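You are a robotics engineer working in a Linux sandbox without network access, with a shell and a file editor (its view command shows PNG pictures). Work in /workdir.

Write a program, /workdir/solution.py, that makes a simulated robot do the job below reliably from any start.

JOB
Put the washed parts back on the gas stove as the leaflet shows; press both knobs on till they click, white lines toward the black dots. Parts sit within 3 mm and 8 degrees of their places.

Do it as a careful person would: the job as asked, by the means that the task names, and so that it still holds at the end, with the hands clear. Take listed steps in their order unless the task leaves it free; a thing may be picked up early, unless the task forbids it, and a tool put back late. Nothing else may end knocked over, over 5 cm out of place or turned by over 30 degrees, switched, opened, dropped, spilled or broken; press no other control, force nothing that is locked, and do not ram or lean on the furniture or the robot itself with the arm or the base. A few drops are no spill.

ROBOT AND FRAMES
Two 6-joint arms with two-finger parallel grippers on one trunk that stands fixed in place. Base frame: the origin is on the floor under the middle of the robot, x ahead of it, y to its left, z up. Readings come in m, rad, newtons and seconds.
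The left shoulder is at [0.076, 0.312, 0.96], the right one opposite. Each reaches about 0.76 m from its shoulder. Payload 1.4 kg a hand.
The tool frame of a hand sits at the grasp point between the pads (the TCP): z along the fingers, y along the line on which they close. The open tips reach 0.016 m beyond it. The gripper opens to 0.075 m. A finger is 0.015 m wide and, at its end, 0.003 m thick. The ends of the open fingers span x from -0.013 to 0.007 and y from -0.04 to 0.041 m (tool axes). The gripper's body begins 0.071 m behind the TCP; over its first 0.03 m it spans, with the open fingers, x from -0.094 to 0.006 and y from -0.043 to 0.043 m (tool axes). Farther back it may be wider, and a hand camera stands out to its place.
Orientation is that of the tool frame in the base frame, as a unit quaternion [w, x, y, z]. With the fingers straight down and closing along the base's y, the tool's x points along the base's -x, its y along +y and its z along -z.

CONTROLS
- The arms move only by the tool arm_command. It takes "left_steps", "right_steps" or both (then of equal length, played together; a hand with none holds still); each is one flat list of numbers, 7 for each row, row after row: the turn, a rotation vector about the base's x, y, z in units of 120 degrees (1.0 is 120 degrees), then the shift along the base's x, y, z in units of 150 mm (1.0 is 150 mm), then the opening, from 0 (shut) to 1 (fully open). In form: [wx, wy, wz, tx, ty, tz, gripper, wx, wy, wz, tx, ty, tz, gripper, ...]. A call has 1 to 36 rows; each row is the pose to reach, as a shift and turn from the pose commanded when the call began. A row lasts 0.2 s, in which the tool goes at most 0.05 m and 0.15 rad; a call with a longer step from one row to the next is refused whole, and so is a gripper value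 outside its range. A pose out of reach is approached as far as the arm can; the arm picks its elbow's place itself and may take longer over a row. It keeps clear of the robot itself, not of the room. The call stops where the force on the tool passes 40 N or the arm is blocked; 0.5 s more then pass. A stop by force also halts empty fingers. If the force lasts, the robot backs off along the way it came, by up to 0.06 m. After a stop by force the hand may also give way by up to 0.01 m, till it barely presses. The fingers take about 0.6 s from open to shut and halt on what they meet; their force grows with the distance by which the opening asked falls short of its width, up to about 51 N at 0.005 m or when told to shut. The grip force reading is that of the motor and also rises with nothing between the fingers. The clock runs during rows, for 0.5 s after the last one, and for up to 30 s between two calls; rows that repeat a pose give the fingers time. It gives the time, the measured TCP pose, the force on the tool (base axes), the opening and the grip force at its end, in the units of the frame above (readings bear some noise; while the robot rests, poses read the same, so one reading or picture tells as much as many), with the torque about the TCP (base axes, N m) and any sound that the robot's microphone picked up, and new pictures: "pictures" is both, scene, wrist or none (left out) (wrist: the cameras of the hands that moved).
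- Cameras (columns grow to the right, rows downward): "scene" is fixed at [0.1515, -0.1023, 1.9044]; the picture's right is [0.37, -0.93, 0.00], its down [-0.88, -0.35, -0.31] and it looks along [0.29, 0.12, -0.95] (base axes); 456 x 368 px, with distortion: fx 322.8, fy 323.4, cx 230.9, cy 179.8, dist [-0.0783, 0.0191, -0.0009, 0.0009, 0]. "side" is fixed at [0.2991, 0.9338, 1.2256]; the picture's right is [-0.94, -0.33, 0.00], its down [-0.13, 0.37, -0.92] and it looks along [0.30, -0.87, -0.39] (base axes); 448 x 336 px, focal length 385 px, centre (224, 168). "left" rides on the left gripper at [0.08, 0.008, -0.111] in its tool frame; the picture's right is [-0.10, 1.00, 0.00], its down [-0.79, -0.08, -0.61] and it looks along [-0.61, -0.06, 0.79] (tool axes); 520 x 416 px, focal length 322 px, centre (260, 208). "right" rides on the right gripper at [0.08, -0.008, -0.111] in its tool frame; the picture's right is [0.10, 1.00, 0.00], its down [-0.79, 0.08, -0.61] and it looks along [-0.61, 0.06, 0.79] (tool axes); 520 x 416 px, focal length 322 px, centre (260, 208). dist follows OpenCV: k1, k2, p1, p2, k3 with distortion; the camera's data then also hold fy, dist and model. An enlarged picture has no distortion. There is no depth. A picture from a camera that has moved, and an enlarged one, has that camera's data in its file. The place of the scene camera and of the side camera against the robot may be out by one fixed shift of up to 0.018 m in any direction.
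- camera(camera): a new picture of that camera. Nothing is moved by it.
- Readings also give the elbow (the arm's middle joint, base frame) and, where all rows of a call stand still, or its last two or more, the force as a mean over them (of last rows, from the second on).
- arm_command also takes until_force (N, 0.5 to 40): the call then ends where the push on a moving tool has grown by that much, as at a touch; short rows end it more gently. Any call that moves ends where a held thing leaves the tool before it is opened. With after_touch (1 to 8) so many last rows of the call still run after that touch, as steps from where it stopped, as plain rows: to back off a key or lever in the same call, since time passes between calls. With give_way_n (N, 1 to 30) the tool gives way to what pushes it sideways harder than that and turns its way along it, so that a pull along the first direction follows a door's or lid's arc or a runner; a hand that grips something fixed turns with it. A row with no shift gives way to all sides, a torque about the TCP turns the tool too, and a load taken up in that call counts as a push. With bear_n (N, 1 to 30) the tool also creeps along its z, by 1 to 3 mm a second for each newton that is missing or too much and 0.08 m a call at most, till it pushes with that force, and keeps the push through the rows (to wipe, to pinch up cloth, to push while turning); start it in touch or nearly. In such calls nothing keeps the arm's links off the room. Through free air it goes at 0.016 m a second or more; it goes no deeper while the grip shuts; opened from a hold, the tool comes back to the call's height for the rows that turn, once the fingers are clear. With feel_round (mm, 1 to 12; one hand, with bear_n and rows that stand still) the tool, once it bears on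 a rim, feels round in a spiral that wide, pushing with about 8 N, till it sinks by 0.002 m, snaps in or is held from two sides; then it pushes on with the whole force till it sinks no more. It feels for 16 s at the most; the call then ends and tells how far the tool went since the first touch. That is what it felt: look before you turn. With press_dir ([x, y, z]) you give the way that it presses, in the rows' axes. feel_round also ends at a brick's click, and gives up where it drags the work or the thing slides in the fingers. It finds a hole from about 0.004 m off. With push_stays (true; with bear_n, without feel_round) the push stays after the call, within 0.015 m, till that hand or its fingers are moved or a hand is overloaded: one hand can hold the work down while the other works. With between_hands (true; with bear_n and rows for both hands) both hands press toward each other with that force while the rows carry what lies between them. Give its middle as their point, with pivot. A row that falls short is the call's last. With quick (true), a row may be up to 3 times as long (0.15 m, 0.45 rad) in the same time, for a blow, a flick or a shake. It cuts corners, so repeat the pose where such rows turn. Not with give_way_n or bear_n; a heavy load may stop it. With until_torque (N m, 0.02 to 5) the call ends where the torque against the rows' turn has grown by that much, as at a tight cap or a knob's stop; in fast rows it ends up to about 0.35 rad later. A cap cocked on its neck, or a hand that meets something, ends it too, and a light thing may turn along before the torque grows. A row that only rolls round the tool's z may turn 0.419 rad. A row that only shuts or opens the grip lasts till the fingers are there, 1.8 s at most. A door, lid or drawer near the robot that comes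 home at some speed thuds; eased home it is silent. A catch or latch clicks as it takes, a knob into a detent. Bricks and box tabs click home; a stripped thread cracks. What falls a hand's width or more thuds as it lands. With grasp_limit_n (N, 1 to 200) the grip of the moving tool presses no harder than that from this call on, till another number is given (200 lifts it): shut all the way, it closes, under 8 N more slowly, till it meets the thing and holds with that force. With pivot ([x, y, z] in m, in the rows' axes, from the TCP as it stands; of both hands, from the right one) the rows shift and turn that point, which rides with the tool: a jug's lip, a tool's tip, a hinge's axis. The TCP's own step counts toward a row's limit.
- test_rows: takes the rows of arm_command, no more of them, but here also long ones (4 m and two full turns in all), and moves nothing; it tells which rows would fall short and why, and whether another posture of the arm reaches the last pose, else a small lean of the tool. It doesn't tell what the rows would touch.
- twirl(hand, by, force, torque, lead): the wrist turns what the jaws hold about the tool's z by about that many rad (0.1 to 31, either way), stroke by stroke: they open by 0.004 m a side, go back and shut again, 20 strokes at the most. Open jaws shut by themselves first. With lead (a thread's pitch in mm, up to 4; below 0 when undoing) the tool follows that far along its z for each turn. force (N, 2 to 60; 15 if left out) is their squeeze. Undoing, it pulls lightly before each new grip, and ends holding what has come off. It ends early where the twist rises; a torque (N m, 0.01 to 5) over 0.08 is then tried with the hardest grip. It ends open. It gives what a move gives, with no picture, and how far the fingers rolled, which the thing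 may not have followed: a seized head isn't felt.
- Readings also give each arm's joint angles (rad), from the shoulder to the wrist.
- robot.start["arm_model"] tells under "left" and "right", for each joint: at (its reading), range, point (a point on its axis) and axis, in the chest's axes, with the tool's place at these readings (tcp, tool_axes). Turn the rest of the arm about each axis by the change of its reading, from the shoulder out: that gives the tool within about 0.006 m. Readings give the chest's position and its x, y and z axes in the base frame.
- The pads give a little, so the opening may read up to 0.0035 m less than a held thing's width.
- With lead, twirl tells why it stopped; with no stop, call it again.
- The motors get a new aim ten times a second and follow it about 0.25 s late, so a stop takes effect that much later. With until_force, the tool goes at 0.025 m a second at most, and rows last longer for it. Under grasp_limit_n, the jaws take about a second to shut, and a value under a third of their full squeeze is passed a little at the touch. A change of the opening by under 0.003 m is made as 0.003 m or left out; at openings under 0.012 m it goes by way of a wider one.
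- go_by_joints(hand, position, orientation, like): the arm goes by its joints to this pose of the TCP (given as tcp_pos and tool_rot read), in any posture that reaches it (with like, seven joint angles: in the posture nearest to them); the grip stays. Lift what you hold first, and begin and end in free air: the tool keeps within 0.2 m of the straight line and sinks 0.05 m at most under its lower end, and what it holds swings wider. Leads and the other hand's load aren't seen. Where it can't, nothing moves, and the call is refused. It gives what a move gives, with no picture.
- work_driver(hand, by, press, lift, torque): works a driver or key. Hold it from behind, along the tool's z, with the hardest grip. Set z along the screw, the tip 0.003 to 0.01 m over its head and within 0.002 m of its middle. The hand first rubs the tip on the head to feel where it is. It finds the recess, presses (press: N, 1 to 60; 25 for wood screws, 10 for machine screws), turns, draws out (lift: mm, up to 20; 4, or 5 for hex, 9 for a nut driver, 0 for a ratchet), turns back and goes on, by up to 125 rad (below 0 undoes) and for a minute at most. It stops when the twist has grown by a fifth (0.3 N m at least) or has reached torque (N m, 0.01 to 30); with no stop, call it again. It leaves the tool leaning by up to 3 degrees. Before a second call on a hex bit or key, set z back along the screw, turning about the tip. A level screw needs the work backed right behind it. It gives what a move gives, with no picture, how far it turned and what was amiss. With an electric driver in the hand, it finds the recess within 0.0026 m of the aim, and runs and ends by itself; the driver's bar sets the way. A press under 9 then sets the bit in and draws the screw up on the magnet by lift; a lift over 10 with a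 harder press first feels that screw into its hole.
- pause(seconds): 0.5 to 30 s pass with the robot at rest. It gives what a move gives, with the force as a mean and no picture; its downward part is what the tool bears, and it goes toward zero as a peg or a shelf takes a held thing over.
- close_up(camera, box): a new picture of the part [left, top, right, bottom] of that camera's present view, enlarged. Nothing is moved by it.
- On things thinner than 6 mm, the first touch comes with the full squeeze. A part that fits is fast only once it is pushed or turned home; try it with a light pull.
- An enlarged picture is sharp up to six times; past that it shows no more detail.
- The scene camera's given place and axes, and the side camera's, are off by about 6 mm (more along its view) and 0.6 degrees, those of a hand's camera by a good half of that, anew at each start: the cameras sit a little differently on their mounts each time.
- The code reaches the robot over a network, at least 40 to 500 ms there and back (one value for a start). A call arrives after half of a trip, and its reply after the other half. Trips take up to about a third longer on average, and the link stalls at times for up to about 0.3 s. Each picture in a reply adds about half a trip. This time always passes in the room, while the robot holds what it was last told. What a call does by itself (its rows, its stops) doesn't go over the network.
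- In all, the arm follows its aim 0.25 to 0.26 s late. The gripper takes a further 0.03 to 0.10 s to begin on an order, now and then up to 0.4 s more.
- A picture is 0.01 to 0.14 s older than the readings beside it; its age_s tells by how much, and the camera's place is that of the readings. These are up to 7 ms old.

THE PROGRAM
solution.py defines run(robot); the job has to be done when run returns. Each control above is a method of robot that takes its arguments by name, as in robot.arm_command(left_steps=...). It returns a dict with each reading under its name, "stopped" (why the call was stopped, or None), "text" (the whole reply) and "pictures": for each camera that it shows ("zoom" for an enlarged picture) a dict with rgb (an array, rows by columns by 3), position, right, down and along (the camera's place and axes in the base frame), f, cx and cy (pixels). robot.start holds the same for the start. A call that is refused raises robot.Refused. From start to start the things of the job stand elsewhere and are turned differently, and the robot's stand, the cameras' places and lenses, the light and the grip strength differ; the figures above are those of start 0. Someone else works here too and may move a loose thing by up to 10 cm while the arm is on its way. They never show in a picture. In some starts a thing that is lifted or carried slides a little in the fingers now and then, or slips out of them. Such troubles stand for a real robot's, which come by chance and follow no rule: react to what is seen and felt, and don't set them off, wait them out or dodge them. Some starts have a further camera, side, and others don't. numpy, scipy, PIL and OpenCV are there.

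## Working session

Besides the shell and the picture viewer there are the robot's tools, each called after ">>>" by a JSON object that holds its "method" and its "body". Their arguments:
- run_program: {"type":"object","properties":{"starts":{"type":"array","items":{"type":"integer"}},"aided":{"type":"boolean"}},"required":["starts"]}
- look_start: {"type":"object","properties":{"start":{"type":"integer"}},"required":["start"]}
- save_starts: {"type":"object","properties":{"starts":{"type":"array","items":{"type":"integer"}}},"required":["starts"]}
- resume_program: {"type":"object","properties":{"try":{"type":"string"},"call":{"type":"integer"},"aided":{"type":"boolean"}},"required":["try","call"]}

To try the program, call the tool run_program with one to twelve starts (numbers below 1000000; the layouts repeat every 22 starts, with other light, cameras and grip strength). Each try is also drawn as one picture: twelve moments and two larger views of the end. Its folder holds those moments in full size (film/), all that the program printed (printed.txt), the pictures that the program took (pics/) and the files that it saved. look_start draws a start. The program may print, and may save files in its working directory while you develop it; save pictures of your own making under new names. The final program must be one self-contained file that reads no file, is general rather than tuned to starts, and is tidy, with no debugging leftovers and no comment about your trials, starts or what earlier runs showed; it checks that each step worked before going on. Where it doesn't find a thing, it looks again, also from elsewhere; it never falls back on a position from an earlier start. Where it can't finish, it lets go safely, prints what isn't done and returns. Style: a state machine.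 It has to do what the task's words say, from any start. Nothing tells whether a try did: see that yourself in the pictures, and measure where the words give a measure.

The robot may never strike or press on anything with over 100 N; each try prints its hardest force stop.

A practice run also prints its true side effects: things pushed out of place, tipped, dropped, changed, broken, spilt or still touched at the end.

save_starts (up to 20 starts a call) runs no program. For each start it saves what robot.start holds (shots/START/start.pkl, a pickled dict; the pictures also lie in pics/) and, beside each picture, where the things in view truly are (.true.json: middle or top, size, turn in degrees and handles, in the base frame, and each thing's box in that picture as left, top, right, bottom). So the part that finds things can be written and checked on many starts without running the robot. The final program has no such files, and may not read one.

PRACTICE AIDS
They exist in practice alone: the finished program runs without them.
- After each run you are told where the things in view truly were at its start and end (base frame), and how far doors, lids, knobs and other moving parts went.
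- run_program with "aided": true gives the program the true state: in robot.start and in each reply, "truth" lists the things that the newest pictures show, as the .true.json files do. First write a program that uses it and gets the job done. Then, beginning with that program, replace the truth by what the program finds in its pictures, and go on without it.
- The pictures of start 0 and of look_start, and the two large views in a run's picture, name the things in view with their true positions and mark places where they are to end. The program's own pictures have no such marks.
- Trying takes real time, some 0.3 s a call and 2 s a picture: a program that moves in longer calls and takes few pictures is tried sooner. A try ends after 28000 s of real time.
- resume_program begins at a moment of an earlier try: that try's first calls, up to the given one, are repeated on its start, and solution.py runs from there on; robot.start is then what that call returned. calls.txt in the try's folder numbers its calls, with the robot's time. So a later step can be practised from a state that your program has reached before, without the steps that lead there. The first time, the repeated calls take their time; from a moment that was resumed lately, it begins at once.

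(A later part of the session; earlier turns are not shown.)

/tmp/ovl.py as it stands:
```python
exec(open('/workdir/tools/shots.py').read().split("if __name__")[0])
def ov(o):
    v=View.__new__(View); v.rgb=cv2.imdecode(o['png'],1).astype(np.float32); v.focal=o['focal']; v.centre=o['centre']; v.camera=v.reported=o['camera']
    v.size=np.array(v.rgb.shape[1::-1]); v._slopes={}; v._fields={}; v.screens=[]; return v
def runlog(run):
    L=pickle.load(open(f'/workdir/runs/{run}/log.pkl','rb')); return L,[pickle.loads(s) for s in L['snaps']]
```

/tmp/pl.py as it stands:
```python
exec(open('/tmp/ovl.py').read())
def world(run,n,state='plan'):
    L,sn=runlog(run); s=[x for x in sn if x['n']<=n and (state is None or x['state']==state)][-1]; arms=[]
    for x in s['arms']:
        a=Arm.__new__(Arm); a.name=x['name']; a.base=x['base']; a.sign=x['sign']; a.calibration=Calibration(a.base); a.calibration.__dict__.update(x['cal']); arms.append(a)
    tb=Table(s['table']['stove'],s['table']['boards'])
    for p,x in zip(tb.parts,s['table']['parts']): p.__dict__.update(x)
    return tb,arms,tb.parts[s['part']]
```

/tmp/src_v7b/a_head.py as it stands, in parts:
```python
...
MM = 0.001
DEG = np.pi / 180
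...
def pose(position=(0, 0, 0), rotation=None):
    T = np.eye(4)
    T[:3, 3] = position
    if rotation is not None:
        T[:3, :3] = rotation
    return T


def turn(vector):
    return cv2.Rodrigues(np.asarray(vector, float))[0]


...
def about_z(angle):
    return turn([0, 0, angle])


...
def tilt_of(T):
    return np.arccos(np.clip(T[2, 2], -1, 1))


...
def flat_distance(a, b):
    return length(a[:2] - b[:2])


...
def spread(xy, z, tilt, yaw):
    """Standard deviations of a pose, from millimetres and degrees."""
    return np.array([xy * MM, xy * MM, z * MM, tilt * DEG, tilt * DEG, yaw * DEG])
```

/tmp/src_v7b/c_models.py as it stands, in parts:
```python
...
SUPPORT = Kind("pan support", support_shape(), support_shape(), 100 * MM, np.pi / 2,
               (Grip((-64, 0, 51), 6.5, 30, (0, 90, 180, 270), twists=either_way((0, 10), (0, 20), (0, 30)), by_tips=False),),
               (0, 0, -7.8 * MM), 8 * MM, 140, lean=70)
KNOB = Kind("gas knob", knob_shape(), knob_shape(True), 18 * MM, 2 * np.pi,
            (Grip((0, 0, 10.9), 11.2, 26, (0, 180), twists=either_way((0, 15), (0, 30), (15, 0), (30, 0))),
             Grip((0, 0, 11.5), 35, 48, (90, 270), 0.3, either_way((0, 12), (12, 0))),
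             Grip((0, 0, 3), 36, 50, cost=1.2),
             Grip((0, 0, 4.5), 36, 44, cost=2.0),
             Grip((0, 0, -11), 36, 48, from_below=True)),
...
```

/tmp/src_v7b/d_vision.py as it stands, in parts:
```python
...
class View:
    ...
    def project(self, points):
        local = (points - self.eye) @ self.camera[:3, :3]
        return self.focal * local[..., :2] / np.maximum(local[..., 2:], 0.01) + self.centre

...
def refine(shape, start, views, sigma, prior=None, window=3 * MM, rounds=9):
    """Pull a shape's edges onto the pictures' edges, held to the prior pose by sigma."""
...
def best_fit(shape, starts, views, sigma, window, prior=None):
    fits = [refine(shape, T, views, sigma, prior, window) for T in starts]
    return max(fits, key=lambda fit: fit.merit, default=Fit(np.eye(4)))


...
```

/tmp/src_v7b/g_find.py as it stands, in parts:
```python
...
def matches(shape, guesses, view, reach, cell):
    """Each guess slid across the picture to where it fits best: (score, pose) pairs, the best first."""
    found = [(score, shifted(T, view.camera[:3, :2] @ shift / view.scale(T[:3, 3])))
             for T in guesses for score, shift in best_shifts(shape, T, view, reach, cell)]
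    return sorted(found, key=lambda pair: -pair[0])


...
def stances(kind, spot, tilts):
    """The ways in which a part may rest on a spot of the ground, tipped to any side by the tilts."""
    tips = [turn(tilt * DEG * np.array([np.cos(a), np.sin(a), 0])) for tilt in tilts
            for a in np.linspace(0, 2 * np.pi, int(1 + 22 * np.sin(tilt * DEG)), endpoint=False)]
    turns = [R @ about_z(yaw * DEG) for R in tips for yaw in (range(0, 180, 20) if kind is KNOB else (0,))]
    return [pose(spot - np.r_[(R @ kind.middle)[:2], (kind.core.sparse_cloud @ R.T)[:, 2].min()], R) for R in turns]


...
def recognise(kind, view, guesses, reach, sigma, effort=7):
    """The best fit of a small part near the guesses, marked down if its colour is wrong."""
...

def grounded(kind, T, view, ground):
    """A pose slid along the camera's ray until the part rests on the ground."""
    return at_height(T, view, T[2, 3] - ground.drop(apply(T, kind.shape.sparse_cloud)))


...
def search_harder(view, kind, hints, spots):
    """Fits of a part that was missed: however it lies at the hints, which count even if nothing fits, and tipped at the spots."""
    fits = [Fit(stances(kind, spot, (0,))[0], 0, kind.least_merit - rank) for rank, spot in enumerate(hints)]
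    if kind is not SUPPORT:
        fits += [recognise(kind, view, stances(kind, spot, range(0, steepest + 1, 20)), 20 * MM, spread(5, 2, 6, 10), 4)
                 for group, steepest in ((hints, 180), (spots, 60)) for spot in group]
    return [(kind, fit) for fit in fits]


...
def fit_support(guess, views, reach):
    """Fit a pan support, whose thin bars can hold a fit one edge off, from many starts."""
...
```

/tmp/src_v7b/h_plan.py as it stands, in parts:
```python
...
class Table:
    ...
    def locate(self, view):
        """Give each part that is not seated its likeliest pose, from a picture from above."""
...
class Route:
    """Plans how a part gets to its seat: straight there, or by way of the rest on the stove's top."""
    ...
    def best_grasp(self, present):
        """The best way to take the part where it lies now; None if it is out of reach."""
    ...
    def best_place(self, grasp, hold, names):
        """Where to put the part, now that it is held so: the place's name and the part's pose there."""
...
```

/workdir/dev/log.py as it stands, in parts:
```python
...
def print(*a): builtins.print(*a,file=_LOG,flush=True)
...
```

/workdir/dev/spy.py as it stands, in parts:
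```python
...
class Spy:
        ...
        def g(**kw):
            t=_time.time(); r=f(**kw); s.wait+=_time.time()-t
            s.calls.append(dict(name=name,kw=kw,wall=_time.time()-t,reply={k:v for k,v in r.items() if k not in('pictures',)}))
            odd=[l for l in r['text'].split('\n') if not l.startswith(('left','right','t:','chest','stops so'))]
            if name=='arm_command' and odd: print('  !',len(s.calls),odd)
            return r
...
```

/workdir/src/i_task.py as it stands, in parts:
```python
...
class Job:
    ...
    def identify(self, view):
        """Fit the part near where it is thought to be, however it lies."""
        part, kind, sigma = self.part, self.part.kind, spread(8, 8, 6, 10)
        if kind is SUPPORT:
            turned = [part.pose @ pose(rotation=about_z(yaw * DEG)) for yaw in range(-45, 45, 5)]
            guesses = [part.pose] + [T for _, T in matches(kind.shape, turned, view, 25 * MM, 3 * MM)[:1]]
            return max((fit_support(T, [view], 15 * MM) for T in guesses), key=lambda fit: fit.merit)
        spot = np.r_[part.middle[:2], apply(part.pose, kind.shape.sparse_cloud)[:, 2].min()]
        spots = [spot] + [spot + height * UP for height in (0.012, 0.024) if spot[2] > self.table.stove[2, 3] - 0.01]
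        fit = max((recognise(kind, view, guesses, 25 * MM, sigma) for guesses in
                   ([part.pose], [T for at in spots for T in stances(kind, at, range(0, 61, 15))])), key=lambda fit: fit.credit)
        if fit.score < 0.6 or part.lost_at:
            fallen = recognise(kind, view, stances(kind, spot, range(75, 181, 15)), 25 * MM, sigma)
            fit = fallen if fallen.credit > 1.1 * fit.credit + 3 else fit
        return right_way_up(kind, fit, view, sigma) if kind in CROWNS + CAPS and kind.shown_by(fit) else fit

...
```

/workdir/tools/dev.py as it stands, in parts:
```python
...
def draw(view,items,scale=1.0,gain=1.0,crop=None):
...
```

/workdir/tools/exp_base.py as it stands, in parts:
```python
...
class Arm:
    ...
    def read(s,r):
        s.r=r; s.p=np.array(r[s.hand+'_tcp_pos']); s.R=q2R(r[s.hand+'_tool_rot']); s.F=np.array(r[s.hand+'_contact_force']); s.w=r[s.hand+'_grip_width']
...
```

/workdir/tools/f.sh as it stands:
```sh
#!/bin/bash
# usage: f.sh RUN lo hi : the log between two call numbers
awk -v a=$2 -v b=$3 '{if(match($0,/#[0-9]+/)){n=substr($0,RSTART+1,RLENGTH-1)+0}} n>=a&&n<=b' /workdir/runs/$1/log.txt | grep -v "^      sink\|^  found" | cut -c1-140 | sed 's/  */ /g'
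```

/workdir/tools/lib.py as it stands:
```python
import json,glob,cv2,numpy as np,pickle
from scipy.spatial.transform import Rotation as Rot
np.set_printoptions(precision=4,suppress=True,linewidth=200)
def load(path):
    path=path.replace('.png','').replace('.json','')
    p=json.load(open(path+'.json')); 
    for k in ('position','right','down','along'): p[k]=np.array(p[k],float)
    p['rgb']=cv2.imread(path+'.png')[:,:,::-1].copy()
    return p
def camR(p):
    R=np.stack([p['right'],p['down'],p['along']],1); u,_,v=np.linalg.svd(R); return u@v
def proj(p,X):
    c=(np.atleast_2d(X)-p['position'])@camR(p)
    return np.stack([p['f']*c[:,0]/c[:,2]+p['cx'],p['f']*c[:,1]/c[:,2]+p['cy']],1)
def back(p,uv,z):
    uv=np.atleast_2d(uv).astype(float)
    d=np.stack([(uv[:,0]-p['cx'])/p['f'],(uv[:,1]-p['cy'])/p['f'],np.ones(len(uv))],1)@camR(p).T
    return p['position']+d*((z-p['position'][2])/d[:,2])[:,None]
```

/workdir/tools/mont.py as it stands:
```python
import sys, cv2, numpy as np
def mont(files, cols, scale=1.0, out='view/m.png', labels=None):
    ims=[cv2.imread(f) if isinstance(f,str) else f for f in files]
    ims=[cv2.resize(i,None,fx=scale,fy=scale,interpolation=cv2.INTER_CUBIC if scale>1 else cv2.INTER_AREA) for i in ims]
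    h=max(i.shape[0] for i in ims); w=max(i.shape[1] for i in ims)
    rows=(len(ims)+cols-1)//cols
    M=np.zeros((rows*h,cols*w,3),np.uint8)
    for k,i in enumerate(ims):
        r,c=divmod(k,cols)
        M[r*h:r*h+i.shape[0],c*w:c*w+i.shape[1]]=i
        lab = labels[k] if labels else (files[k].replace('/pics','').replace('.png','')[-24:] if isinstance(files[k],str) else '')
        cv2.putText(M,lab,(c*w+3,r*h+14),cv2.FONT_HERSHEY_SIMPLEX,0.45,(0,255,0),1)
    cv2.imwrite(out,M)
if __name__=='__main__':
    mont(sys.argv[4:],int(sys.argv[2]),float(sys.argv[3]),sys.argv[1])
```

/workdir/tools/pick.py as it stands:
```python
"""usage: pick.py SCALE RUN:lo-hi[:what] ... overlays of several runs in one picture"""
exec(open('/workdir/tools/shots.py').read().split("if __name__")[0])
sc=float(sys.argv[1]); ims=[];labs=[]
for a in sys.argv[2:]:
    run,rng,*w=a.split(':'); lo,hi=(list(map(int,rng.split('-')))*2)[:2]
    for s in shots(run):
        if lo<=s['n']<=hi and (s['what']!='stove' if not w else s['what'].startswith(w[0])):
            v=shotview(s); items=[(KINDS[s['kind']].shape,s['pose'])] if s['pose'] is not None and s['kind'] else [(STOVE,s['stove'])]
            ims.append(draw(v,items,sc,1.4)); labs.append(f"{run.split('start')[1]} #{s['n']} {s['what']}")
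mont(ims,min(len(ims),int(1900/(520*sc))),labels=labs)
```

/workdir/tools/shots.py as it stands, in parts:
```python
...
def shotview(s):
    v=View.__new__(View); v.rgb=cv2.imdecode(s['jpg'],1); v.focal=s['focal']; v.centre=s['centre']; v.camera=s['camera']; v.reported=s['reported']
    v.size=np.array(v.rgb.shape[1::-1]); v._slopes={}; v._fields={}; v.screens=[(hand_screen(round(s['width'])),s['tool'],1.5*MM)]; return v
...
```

```bash
cd /workdir; cat tools/dev.py tools/shots.py; cat > /tmp/s1.py <<'E'
exec(open('/tmp/ovl.py').read())
ims=[];labs=[]
for run,n in (('024_start5',524),('024_start6',428),('024_start13',468)):
    L,sn=runlog(run); o=min(L['overviews'],key=lambda o:abs(o['n']-n)); v=ov(o)
    b=[x for x in sn if x['n']<o['n']][-1]; p=b['table']['parts'][b['part']]
    print(run,o['n'],p['lost_at'],b['table']['stove'][:3,3],[x['n'] for x in L['overviews']])
    ims.append(cv2.resize(np.clip(v.rgb,0,255).astype(np.uint8),None,fx=1,fy=1))
from PIL import Image
Image.fromarray(np.vstack(ims)).save('view/m.png')
E
rm -f view/m.png; python /tmp/s1.py
```

```text
import sys,os,glob,pickle,json,time
sys.path.insert(0,'/workdir/tools')
for _f in sorted(glob.glob('/workdir/src/*.py')): exec(compile(open(_f).read(),_f,'exec'))
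from lib import load
from mont import mont
np.set_printoptions(precision=4,suppress=True,linewidth=200)
def draw(view,items,scale=1.0,gain=1.0,crop=None):
    im=cv2.resize(np.clip(255*(view.rgb[:,:,::-1]/255.)**(1/gain),0,255).astype(np.uint8),None,fx=scale,fy=scale,interpolation=cv2.INTER_CUBIC)
    allp=[]
    for k,(shape,T) in enumerate(items):
        P,t=view.visible_edges(shape,T)
        if len(P)==0: continue
        px,n=view.trace(T,P,t); allp.append(px)
        for p in px: cv2.circle(im,tuple(np.round(((p+0.5)*scale-0.5)*8).astype(int)),7,[(0,255,0),(255,0,255),(255,255,0),(0,128,255)][k%4],-1,cv2.LINE_AA,3)
    if crop and allp:
        px=allp[0]*scale; c=(px.min(0)+px.max(0))/2; h=max((px.max(0)-px.min(0)).max()*0.65,20)
        M=np.array([[crop/2/h,0,crop/2-c[0]*crop/2/h],[0,crop/2/h,crop/2-c[1]*crop/2/h]])
        im=cv2.warpAffine(im,M,(crop,crop))
    return im
def bundle(build,par,free,obs,sig=None,iters=6,window=1.0,verbose=True):
    """obs: list of [views,T]; refine the shape's parameters and all poses"""
    par=dict(par); sig=spread(20,20,10,10) if sig is None else sig
    for it in range(iters):
        shape=build(**par); H=np.zeros((len(free),)*2); g=np.zeros(len(free)); sc=[]
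        alts=[build(**(par|{k:par[k]+1e-4})) for k in free]
        for o in obs:
            f=refine(shape,o[1],o[0],sig,window=window*MM,rounds=5); o[1]=T=f.pose; sc.append(f.score)
            A=np.zeros((6+len(free),)*2); b=np.zeros(6+len(free))
            for view in o[0]:
                eye=apply(inverse(T),view.eye)
                def raw(s):
                    h=s.hides; s.hides=lambda p,e,margin=0: np.zeros(len(p),bool); r=s.edges(eye); s.hides=h; return r
                P,t=raw(shape); keep=~shape.hides(P,eye,-0.12*MM); W=apply(T,P); keep&=view.inside(view.project(W))&((W-view.eye)@view.camera[:3,2]>0.03)
                for scr,pl,m in view.screens: keep&=~scr.hides(apply(inverse(pl),W),apply(inverse(pl),view.eye),m)
                if keep.sum()<8: continue
                px,n=view.trace(T,P[keep],t[keep]); s=view.scale(W[keep].mean(0))
                off,fa=view.nearest_edges(px,n,max(2.0,window*MM*s*(1 if it<iters-2 else 0.5)))
                J=[]
                for k in range(6):
                    e=np.zeros(6); e[k]=1e-6; J.append(np.sum((view.project(apply(nudged(T,e),P[keep]))-px)*n,1)/1e-6)
                for a in alts:
                    Q=raw(a)[0]
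                    J.append(np.sum((view.project(apply(T,Q[keep]))-px)*n,1)/1e-4 if len(Q)==len(P) else 0*off)
                J=np.array(J).T; A+=J.T@(fa[:,None]*J); b+=J.T@(fa*off)
            A[:6,:6]+=np.diag(sig**-2.0); K=A[6:,:6]@np.linalg.inv(A[:6,:6])
            H+=A[6:,6:]-K@A[:6,6:]; g+=b[6:]-K@b[:6]
        C=np.linalg.inv(H+np.eye(len(free))*0.3); d=C@g
        for k,x in zip(free,d): par[k]+=x
    if verbose: print('scores',np.round(sc,2)); print(', '.join(f'{k}={par[k]:.2f}±{s:.2f}' for k,s in zip(free,np.sqrt(np.diag(C)))))
    return par
KINDS={k.name:k for k in (*BODIES,*CROWNS,*CAPS,SUPPORT,KNOB)}
def wristview(l):
    v=View(l['pic']); v.camera=l['camera']; v.screens=[(hand_screen(75),l['tool'],1.5*MM)]; return v
def centre_of(kind,T):
    c=kind.shape.cloud; return apply(T,(c.min(0)+c.max(0))/2)
exec(open('/workdir/tools/dev.py').read())
def shotview(s):
    v=View.__new__(View); v.rgb=cv2.imdecode(s['jpg'],1); v.focal=s['focal']; v.centre=s['centre']; v.camera=s['camera']; v.reported=s['reported']
    v.size=np.array(v.rgb.shape[1::-1]); v._slopes={}; v._fields={}; v.screens=[(hand_screen(round(s['width'])),s['tool'],1.5*MM)]; return v
def shots(run): return pickle.load(open(f'/workdir/runs/{run}/log.pkl','rb'))['shots']
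if __name__=='__main__':
    ims=[];labs=[]
    run=sys.argv[1]; lo,hi=int(sys.argv[2]),int(sys.argv[3]); sc=float(sys.argv[4]) if len(sys.argv)>4 else 0.6
    for s in shots(run):
        if lo<=s['n']<=hi:
            v=shotview(s); items=[(KINDS[s['kind']].shape,s['pose'])] if s['pose'] is not None and s['kind'] else [(STOVE,s['stove'])]
            ims.append(draw(v,items,sc,1.3)); labs.append(f"{s['n']} {s['what']}")
    mont(ims,min(len(ims),int(1900/(520*sc))),labels=labs)
024_start5 524 [array([ 0.6437, -0.1906,  0.83  ])] [ 0.6287 -0.096   0.83  ] [15, 63, 139, 235, 349, 416, 524, 540, 556, 581, 606, 631, 656, 681, 706, 731]
024_start6 428 [array([0.6667, 0.1211, 0.8118])] [ 0.6213 -0.0104  0.8118] [13, 59, 179, 245, 301, 400, 428, 441, 454, 476, 498, 520, 542, 564]
024_start13 468 [array([0.6833, 0.2399, 0.7696])] [ 0.6133 -0.0025  0.8272] [16, 222, 301, 365, 394, 468, 484, 500, 525, 550, 575, 600, 625, 650, 675]
```

View /workdir/view/m.png

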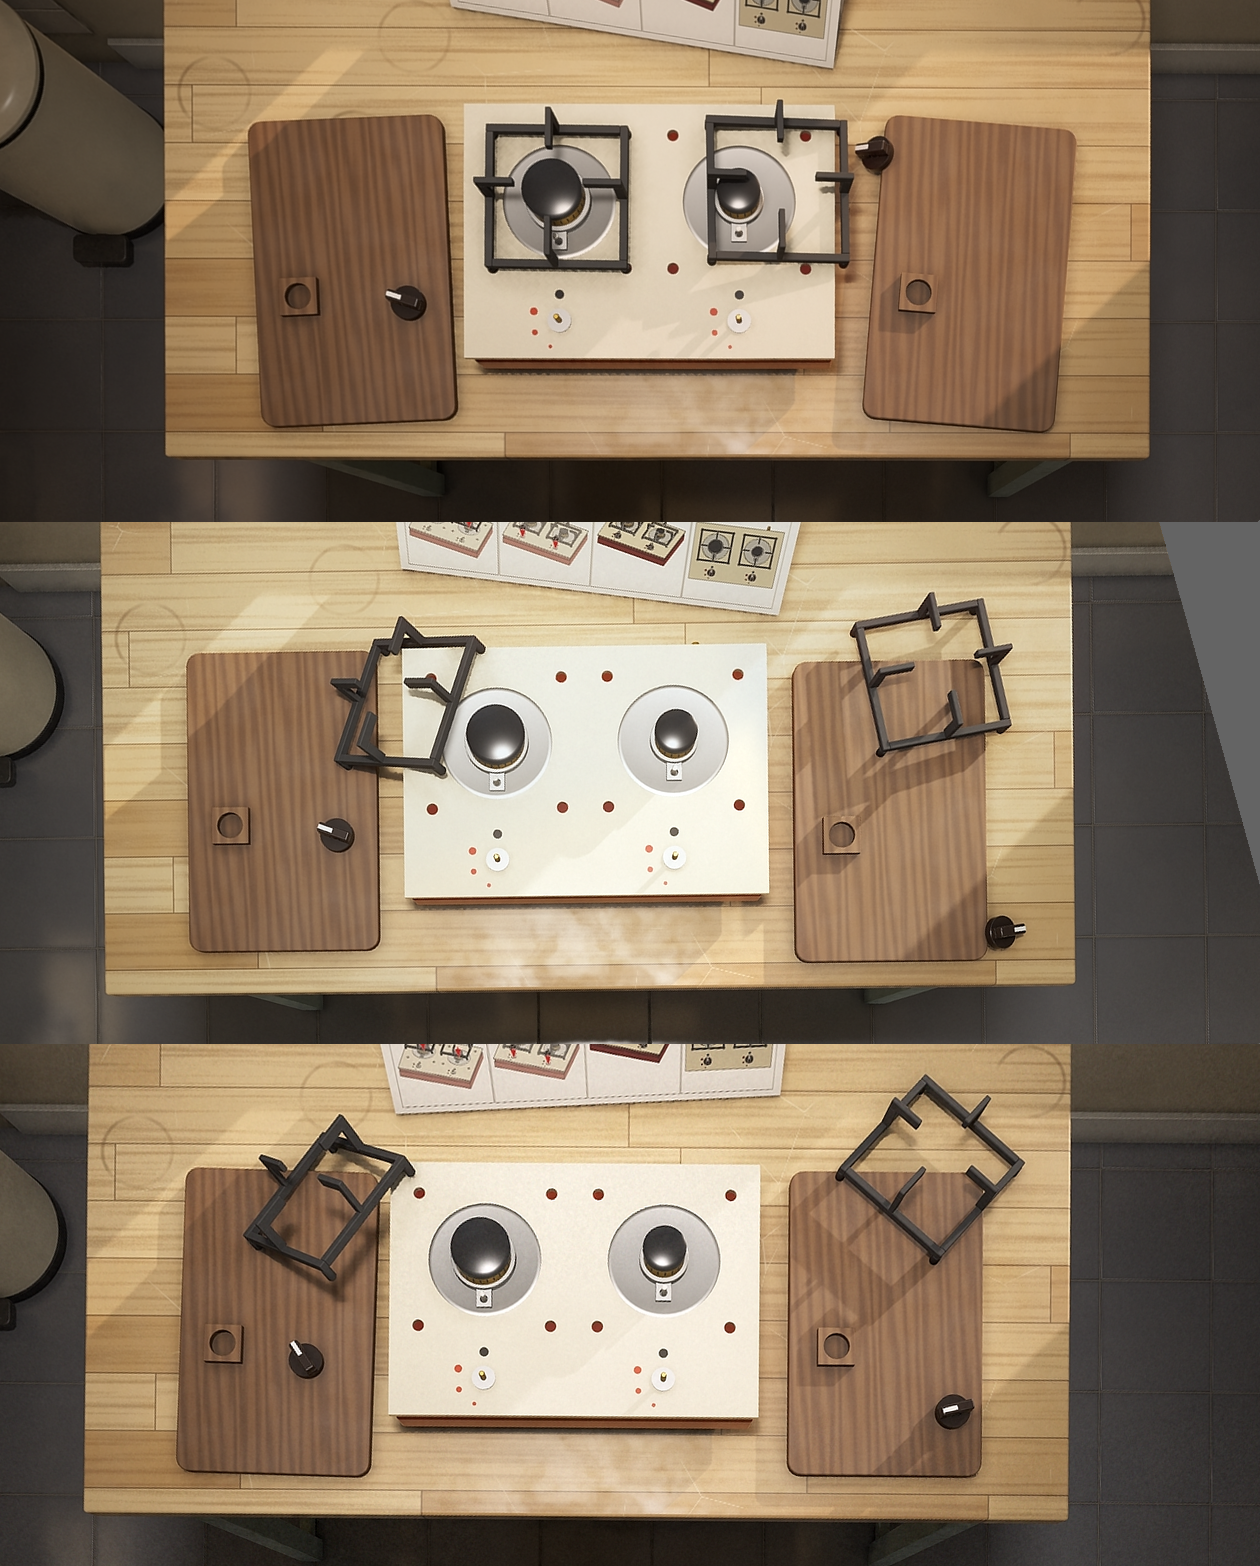

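```bash
cd /workdir; cat > /tmp/s2.py <<'E'
exec(open('/tmp/ovl.py').read())
def stances(kind, spot, tilts):
    tips = [turn(tilt * DEG * np.array([np.cos(a), np.sin(a), 0])) for tilt in tilts
            for a in np.linspace(0, 2 * np.pi, int(1 + 22 * np.sin(tilt * DEG)), endpoint=False)]
    turns = [R @ about_z(yaw * DEG) for R in tips for yaw in {KNOB: range(0, 180, 20), SUPPORT: range(0, 90, 6)}.get(kind, (0,))]
    return [pose(spot - np.r_[(R @ kind.middle)[:2], (kind.core.sparse_cloud @ R.T)[:, 2].min()], R) for R in turns]
def tipped_support(view, spot, reach):
    guesses = stances(SUPPORT, spot, range(0, 61, 15))
    t=time.time()
    ms=matches(SUPPORT.shape, guesses, view, reach, 5 * MM)
    t1=time.time()
    starts = [T for _, T in ms[:12]]
    fits=[refine(SUPPORT.shape,T,[view],spread(15,25,10,10),window=10*MM) for T in starts]
    print(len(guesses),[round(s,2) for s,_ in ms[:12]],[round(f.merit) for f in fits],round(t1-t,1),round(time.time()-t1,1))
    fit=max(fits,key=lambda f:f.merit)
    return fit_support(fit.pose, [view], 6 * MM)
ims=[];labs=[]
for run,n in (('024_start5',524),('024_start6',428),('024_start13',468)):
    L,sn=runlog(run); o=min(L['overviews'],key=lambda o:abs(o['n']-n)); v=ov(o)
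    b=[x for x in sn if x['n']<o['n']][-1]; p=b['table']['parts'][b['part']]
    f=tipped_support(v,p['lost_at'][0],0.1)
    print(run,f.score,f.merit,tilt_of(f.pose)/DEG,f.pose[:3,3])
    ims.append(draw(v,[(SUPPORT.shape,f.pose)],2,1.3,500)); labs.append(run)
    k=0
    for s in L['shots']:
        if s['n']>n and s['what']=='look' and s['kind']=='pan support' and flat_distance(s['ref'][:3,3],f.pose[:3,3])<0.12 and k<2:
            k+=1; hv=shotview(s); g=tipped_support(hv,np.r_[s['ref'][:2,3],s['stove'][2,3]-0.03],0.06)
            print('   ',s['n'],g.score,g.merit,tilt_of(g.pose)/DEG,g.pose[:3,3])
            ims.append(draw(hv,[(SUPPORT.shape,g.pose)],1,1.3)); labs.append(str(s['n']))
mont(ims,3,labels=labs)
E
rm -f view/m.png; python /tmp/s2.py
```

```text
810 [0.82, 0.82, 0.78, 0.76, 0.69, 0.67, 0.63, 0.61, 0.6, 0.6, 0.58, 0.58] [690, 688, 248, 693, 449, -4, -58, -8, 248, 18, -83, 183] 3.0 0.3
024_start5 0.7356871958064295 691.4548289644798 6.368987361056575 [ 0.6372 -0.2256  0.8205]
810 [0.65, 0.63, 0.61, 0.61, 0.61, 0.6, 0.59, 0.59, 0.58, 0.57, 0.56, 0.56] [-85, -112, -94, -110, -119, -129, -115, -170, -103, -135, -135, -117] 2.9 0.2
    528 0.2686323314377743 -47.92761571916778 42.17541282014395 [ 0.663  -0.2276  0.8403]
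810 [0.63, 0.58, 0.57, 0.57, 0.56, 0.56, 0.56, 0.55, 0.54, 0.54, 0.54, 0.54] [-127, -148, -190, -151, -156, -119, -129, -121, -89, -138, -149, -95] 2.9 0.3
    544 0.2952519355139001 -24.601334318638173 30.840412082381306 [ 0.6907 -0.1886  0.8302]
810 [0.67, 0.62, 0.6, 0.6, 0.59, 0.54, 0.52, 0.52, 0.51, 0.5, 0.5, 0.5] [145, -71, 39, 36, -36, 42, 138, -132, -148, -109, -105, -102] 3.0 0.3
024_start6 0.6490870582809815 659.4090366785456 32.20933564560402 [0.662  0.1703 0.7882]
810 [0.56, 0.56, 0.54, 0.53, 0.53, 0.52, 0.49, 0.48, 0.46, 0.46, 0.44, 0.43] [-138, -183, -170, -181, -175, -171, -152, -173, -143, -148, -203, -185] 2.9 0.2
    431 0.23171317917479003 -130.61650416378282 29.9097597783188 [0.7166 0.2104 0.8313]
810 [0.59, 0.59, 0.58, 0.58, 0.56, 0.55, 0.54, 0.53, 0.53, 0.52, 0.52, 0.51] [-194, -257, -191, -198, -258, -155, -234, -178, -212, -180, -182, -152] 3.0 0.3
    444 0.18078461719407124 -104.74077840798576 22.452633894643462 [0.7237 0.2224 0.8591]
810 [0.68, 0.65, 0.6, 0.56, 0.52, 0.5, 0.49, 0.48, 0.46, 0.45, 0.43, 0.42] [548, 551, -108, -149, -77, -106, -66, -12, -47, -123, -151, -216] 3.0 0.3
024_start13 0.6295427266224365 553.1808212888908 31.58450940667939 [0.6754 0.2517 0.7986]
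810 [0.71, 0.67, 0.61, 0.61, 0.58, 0.57, 0.57, 0.56, 0.56, 0.55, 0.54, 0.53] [-165, -189, -195, -241, -232, -183, -161, -210, -217, -224, -216, -233] 3.1 0.3
    471 0.1986734028931645 -83.71320118284156 19.66971976226206 [0.7126 0.289  0.9039]
810 [0.7, 0.7, 0.67, 0.66, 0.64, 0.64, 0.63, 0.62, 0.61, 0.6, 0.59, 0.59] [-238, -265, -192, -258, -291, -204, -278, -204, -197, -214, -218, -220] 3.4 0.4
    487 0.22703732822897965 -108.4990763275083 37.55742279412803 [0.6798 0.1556 0.8238]
```

View /workdir/view/m.png

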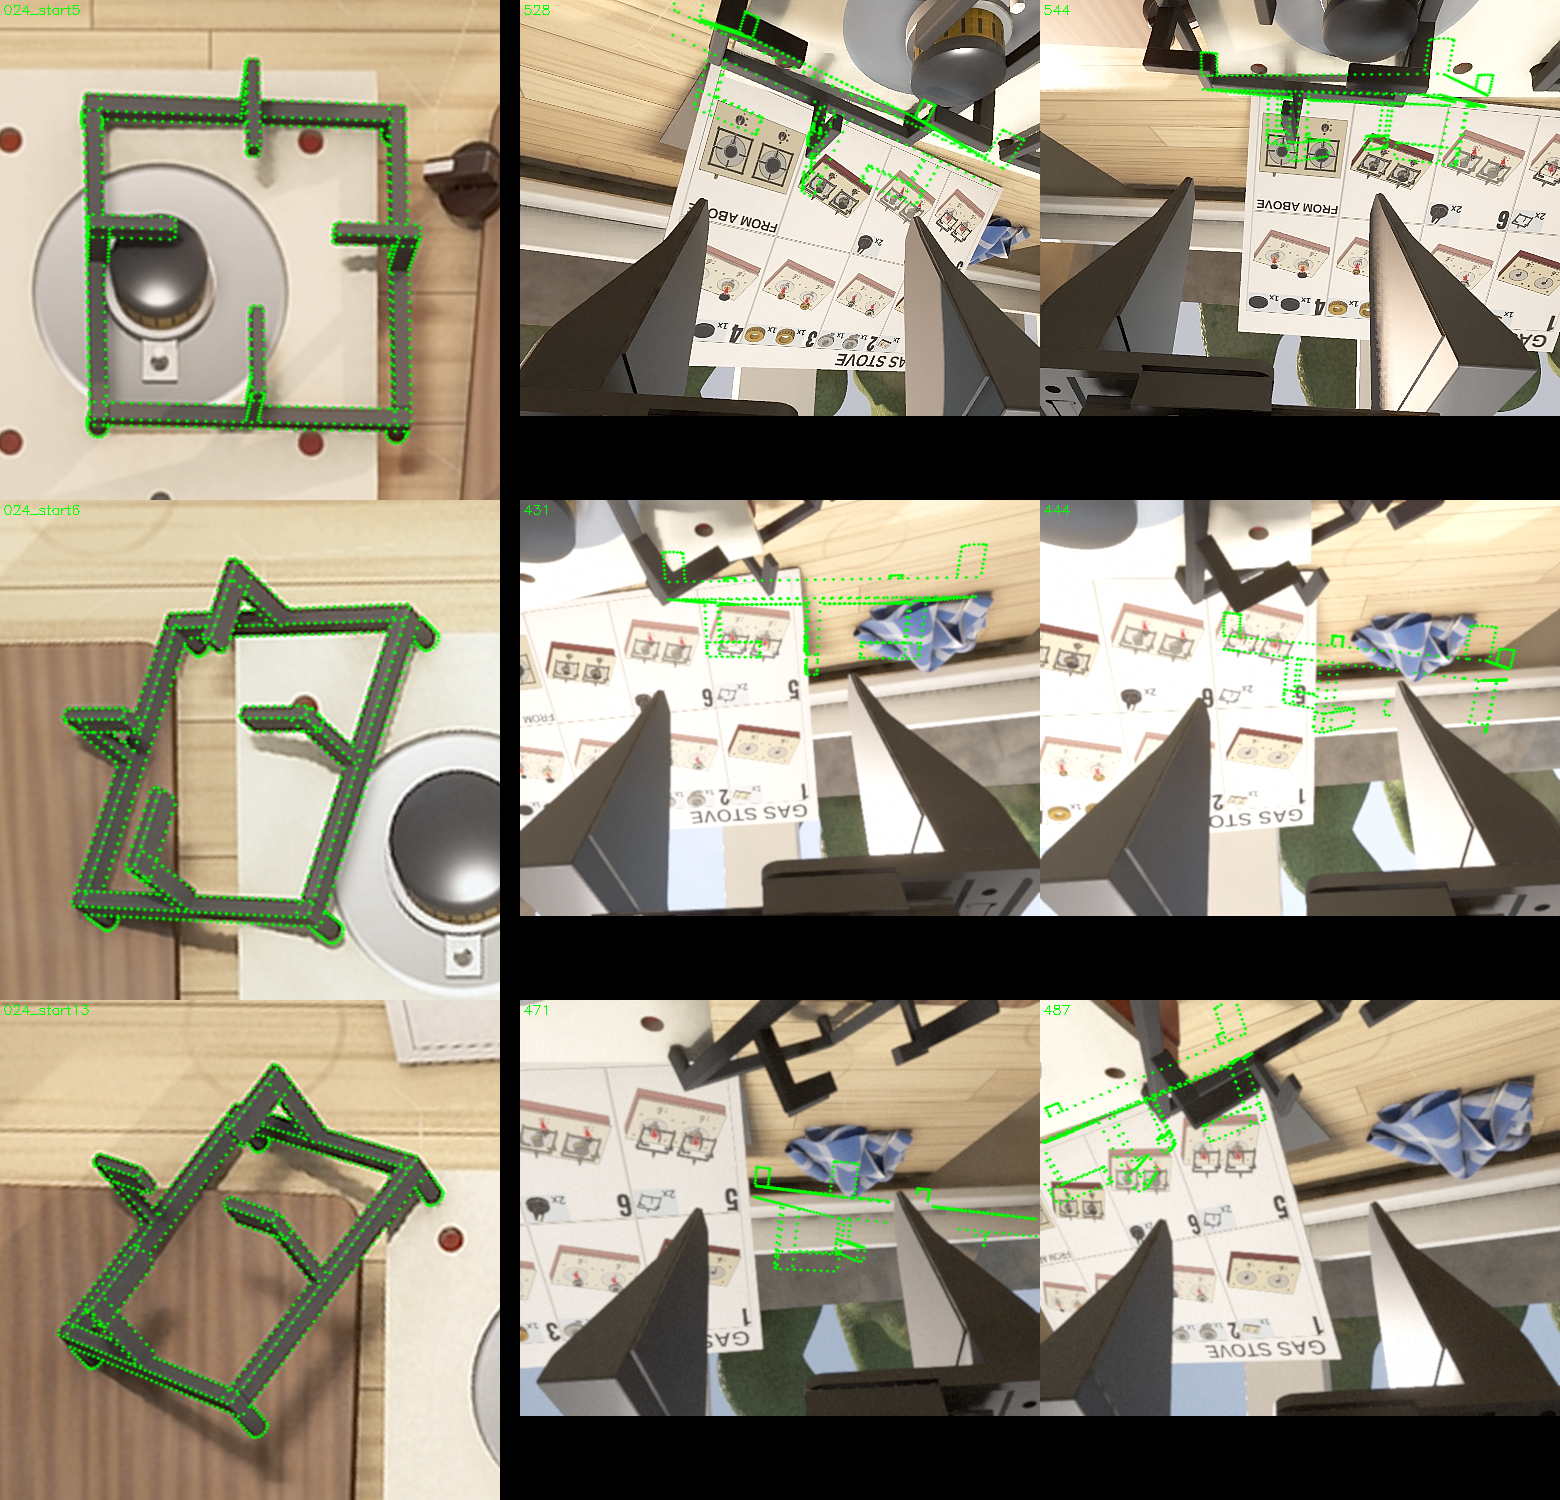

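```bash
cd /workdir; cat > /tmp/s3.py <<'E'
exec(open('/tmp/ovl.py').read())
for run,ns in (('024_start5',(528,544)),('024_start6',(431,444)),('024_start13',(471,487))):
    L,sn=runlog(run)
    for s in L['shots']:
        if s['n'] in ns and s['what']=='look': print(run,s['n'],'ref',s['ref'][:3,3],'tool',s['tool'][:3,3],'lean',np.arccos(-s['tool'][2,2])/DEG,'eye',s['camera'][:3,3], s['focal'])
for run in ('023_start50','023_start51','023_start57'):
    L,sn=runlog(run)
    for s in L['shots']:
        if s['kind']=='pan support' and s['what']=='look': print(run,s['n'],'ref',s['ref'][:3,3],'tool',s['tool'][:3,3],'lean',np.arccos(-s['tool'][2,2])/DEG,'eye',s['camera'][:3,3], s['focal'])
E
python /tmp/s3.py; tools/f.sh 024_start6 415 445
```

```text
024_start5 528 ref [ 0.6987 -0.2314  0.8288] tool [ 0.6205 -0.2635  0.9579] lean 40.420464542540856 eye [ 0.4989 -0.3161  0.9891] 395.6
024_start5 544 ref [ 0.6987 -0.2314  0.8288] tool [ 0.6144 -0.2209  0.9577] lean 40.18762743416386 eye [ 0.4827 -0.2056  0.9892] 353.4
024_start6 431 ref [0.7205 0.1714 0.8106] tool [0.6385 0.1864 0.9445] lean 40.68467114394696 eye [0.5131 0.2186 0.9748] 350.7
024_start6 444 ref [0.7205 0.1714 0.8106] tool [0.6288 0.1645 0.9319] lean 44.898518541285306 eye [0.4974 0.1645 0.9524] 364.5
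024_start13 471 ref [0.7244 0.2289 0.826 ] tool [0.6326 0.2168 0.9496] lean 45.09960258935309 eye [0.4917 0.2016 0.9739] 391.7
024_start13 487 ref [0.7244 0.2289 0.826 ] tool [0.6405 0.2614 0.9504] lean 45.05525352112617 eye [0.5109 0.3192 0.9746] 413.0
023_start50 335 ref [0.6738 0.3139 0.7508] tool [0.6021 0.3123 0.8895] lean 34.94194116328545 eye [0.4707 0.3191 0.934 ] 337.5
023_start50 376 ref [ 0.6867 -0.3735  0.7504] tool [ 0.6168 -0.3631  0.8895] lean 35.536066776701006 eye [ 0.4856 -0.3582  0.9335] 325.7
023_start51 317 ref [0.7274 0.3328 0.7715] tool [0.6476 0.3298 0.9006] lean 40.23498143787523 eye [0.5118 0.3302 0.9355] 353.1
023_start51 358 ref [ 0.6973 -0.4577  0.7721] tool [ 0.6262 -0.4406  0.9079] lean 35.40462968372467 eye [ 0.4977 -0.415   0.9519] 336.8
023_start51 365 ref [ 0.6981 -0.4571  0.7722] tool [ 0.6156 -0.4609  0.9029] lean 40.4237733850563 eye [ 0.4814 -0.4698  0.9352] 353.3
023_start51 377 ref [ 0.791  -0.4918  0.7717] tool [ 0.6986 -0.4412  0.8775] lean 55.26717209508238 eye [ 0.5753 -0.3783  0.8742] 380.3
023_start57 389 ref [0.736  0.3516 0.7618] tool [0.6502 0.3508 0.8877] lean 40.056400223012396 eye [0.5168 0.346  0.9195] 367.4
023_start57 428 ref [ 0.7521 -0.3729  0.7603] tool [ 0.6706 -0.3678  0.8924] lean 40.27980854229209 eye [ 0.5356 -0.36    0.9275] 351.2
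 #415 in hand s0.63 m404 [-0.2 -0.3 -0.7 -0.1 -0.0 -0.2] tilt4
#415 carry g0 lean50 w5.8 F[-2 -1 -5] 
DROP at row 8 of 15 [0.602 0.129 0.926]
Trouble with the left arm: practice drop

#417 recover
#417 let_go
#418 survey
 #428 stove followed s0.59 m595 [0.0 -0.1 -0.0 -0.0 -0.0 -0.0]
 searching harder for pan support
#428 calibrate
#428 choose
== pan support of the left burner left t794
#428 look
 #431 look s0.14 m-163 [-20.1 -20.9 -14.2 7.5 -5.8 -19.8] tilt9
#431 survey
 #441 stove followed s0.59 m596 [0.0 -0.1 -0.0 -0.0 -0.0 -0.0]
 searching harder for pan support
#441 calibrate
#441 choose
== pan support of the left burner left t834
#441 look
 #444 look s0.17 m-162 [-6.7 14.7 -16.2 4.0 -3.4 1.3] tilt5
#444 survey
```

```bash
cd /workdir; python - <<'E'
import re
p='src/g_find.py'; s=open(p).read()
s=s.replace('''    turns = [R @ about_z(yaw * DEG) for R in tips for yaw in (range(0, 180, 20) if kind is KNOB else (0,))]
''','''    yaws = {KNOB: range(0, 180, 20), SUPPORT: range(0, 90, 6)}.get(kind, (0,))
    turns = [R @ about_z(yaw * DEG) for R in tips for yaw in yaws]
''')
s=s.replace('''def grounded(kind''','''def find_leaning_support(view, spot):
    starts = [T for _, T in matches(SUPPORT.shape, stances(SUPPORT, spot, range(0, 61, 15)), view, 0.1, 5 * MM)[:15]]
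    return fit_support(best_fit(SUPPORT.shape, starts, [view], spread(15, 25, 10, 10), 10 * MM).pose, [view], 6 * MM)


def grounded(kind''')
s=s.replace('''    if kind is not SUPPORT:
        fits += [recognise(kind, view, stances(kind, spot, range(0, steepest''','''    if kind is SUPPORT:
        fits += [find_leaning_support(view, spot) for spot in hints]
    else:
        fits += [recognise(kind, view, stances(kind, spot, range(0, steepest''')
open(p,'w').write(s)
E
cat > /tmp/s4.py <<'E'
exec(open('/tmp/pl.py').read())
import builtins
for run,n in (('024_start5',524),('024_start6',428),('024_start13',468)):
    L,sn=runlog(run); o=min(L['overviews'],key=lambda o:abs(o['n']-n)); v=ov(o)
    tb,arms,p=world(run,n-1,'survey'); d0=[x for x in sn if x['table']][0]['table']
    tb.first_view=ov(L['overviews'][0]); tb.first_seen=[(q.kind,x['pose']) for q,x in zip(tb.parts,d0['parts'])]
    t=time.time(); tb.locate(v); print(run,round(time.time()-t),'s',p.name,p.pose[:3,3],tilt_of(p.pose)/DEG)
    r=Route(tb,arms,p); g=r.best_grasp(None)
    if g: print('  grasp',g.arm.name,g.twist,round(g.cost,1),'lean',np.arccos(-g.shut[2,2])/DEG,r.best_place(g,g.shut,('seat','rest'))[0])
    else: print('  NONE')
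E
python /tmp/s4.py
```

```text
  searching harder for pan support
  found pan support of the right burner s0.74 m692 c691 t6 [   8. -130.   -8.]
  found gas knob of the left burner s0.64 m97 c97 t3 [-86. 268. -60.]
  found gas knob of the right burner s0.56 m72 c66 t29 [  74. -239.  -61.]
024_start5 39 s pan support of the right burner [ 0.6367 -0.2257  0.8217] 6.350678483738016
  grasp right (0, 0) 0.1 lean 25.000000000000004 seat
  searching harder for pan support
  found pan support of the left burner s0.67 m700 c694 t32 [ 42. 181. -26.]
  found gas knob of the left burner s0.60 m71 c67 t19 [-85. 271. -52.]
  found pan support of the right burner s0.77 m901 c900 t3 [  88. -377.  -65.]
  found gas knob of the right burner s0.74 m107 c103 t19 [-189. -455.  -64.]
024_start6 41 s pan support of the left burner [0.663  0.1708 0.786 ] 31.94904262142393
  grasp left (0, 0) 0.4 lean 40.00000000000001 seat
  searching harder for pan support
  found gas knob of the left burner s0.52 m61 c60 t3 [-87. 291. -57.]
  found pan support of the left burner s0.63 m555 c549 t32 [ 61. 254. -27.]
  found pan support of the right burner s0.68 m685 c684 t5 [ 117. -379.  -62.]
  found gas knob of the right burner s0.57 m78 c78 t1 [-142. -404.  -55.]
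024_start13 38 s pan support of the left burner [0.6746 0.2512 0.8004] 31.589817030887577
  grasp left (0, 0) 1.7 lean 59.99999999999999 seat
```

```bash
cd /workdir; tools/f.sh 024_start8 255 330 | head -70; python tools/pick.py 0.7 024_start8:271-330:look 024_start2:505-560:look
```

```text
 #267 stove followed s0.51 m516 [0.0 -0.1 -0.0 -0.0 -0.0 -0.0]
 searching harder for large burner crown
#267 calibrate
#267 choose
== large burner crown of the left burner left t530
#267 look
 #271 stove z5 s0.59 m237 [-0.6 -1.7 -0.9 -0.1 -0.0 -0.3]
 #271 look s0.19 m11 [-7.0 31.2 22.4 -95.6 -152.1 -0.2] tilt180
#271 survey
 #284 stove followed s0.51 m517 [0.0 -0.1 -0.0 -0.0 -0.0 -0.0]
 searching harder for large burner crown
#284 calibrate
#284 choose
== large burner crown of the left burner right t582
#284 look
 #287 look s0.75 m35 [-19.5 -29.9 -21.8 -173.0 -1.2 1.3] tilt107
#287 survey
 #300 stove followed s0.51 m517 [0.0 -0.1 -0.0 -0.0 -0.0 -0.0]
 searching harder for large burner crown
#300 calibrate
 #303 stove z0 s0.67 m487 [-0.2 -1.0 0.1 -0.0 0.1 -0.0]
 #306 stove z1 s0.61 m296 [0.8 0.6 -0.4 0.2 -0.1 -0.0]
 #309 stove z1 s0.65 m389 [1.0 -0.3 0.5 0.0 -0.0 -0.3]
#309 choose
== large burner crown of the left burner left t688
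#310 look
 #313 look s0.52 m10 [-3.0 35.1 5.8 -62.2 103.1 26.6] tilt160
#313 survey
 #326 stove followed s0.51 m516 [-0.0 -0.1 -0.0 -0.0 -0.0 -0.0]
 searching harder for large burner crown
#326 calibrate
#326 choose
== large burner crown of the left burner right t707
#326 look
 #329 look s0.15 m3 [16.2 -6.0 -18.9 -11.0 -51.0 5.2] tilt13
#329 survey
```

```bash
cd /workdir; cat > /tmp/s5.py <<'E'
exec(open('/tmp/ovl.py').read())
ims=[];labs=[]
for run,n,m in (('024_start8',267,271),('024_start2',506,510),('024_start19',452,456)):
    L,sn=runlog(run); o=min(L['overviews'],key=lambda o:abs(o['n']-n)); v=ov(o)
    b=[x for x in sn if x['n']<o['n']][-1]; p=b['table']['parts'][b['part']]
    s=[s for s in L['shots'] if s['n']==m and s['what']=='look'][0]
    print(run,o['n'],p['lost_at'],s['ref'][:3,3],s['tool'][:3,3],s['focal'])
    im=np.clip(v.rgb,0,255).astype(np.uint8).copy()
    px=v.project(p['lost_at'][0]); cv2.drawMarker(im,tuple(px.round().astype(int).tolist()),(0,255,0),cv2.MARKER_CROSS,12)
    q=v.project(s['ref'][:3,3]); cv2.drawMarker(im,tuple(q.round().astype(int).tolist()),(255,0,255),cv2.MARKER_TILTED_CROSS,12)
    x,y=px.round().astype(int); im=cv2.copyMakeBorder(im,200,200,200,200,0)[y+70:y+330,x+40:x+360]
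    ims.append(cv2.resize(im,None,fx=1.6,fy=1.6)[:,:,::-1].copy()); labs.append(run)
    ims.append(draw(shotview(s),[],1,1.2)); labs.append(str(m))
mont(ims,2,labels=labs)
E
rm -f view/m.png; python /tmp/s5.py
```

```text
024_start8 267 [array([0.5994, 0.0212, 0.8315])] [0.5994 0.0212 0.8311] [0.56   0.0445 0.9052] 796.9
024_start2 506 [array([0.5192, 0.0237, 0.83  ])] [0.5137 0.0469 0.838 ] [0.5028 0.0698 0.9009] 1079.6
024_start19 453 [array([ 0.5937, -0.326 ,  0.7949])] [0.7496 0.1874 0.7479] [0.6928 0.1829 0.8027] 807.6
```

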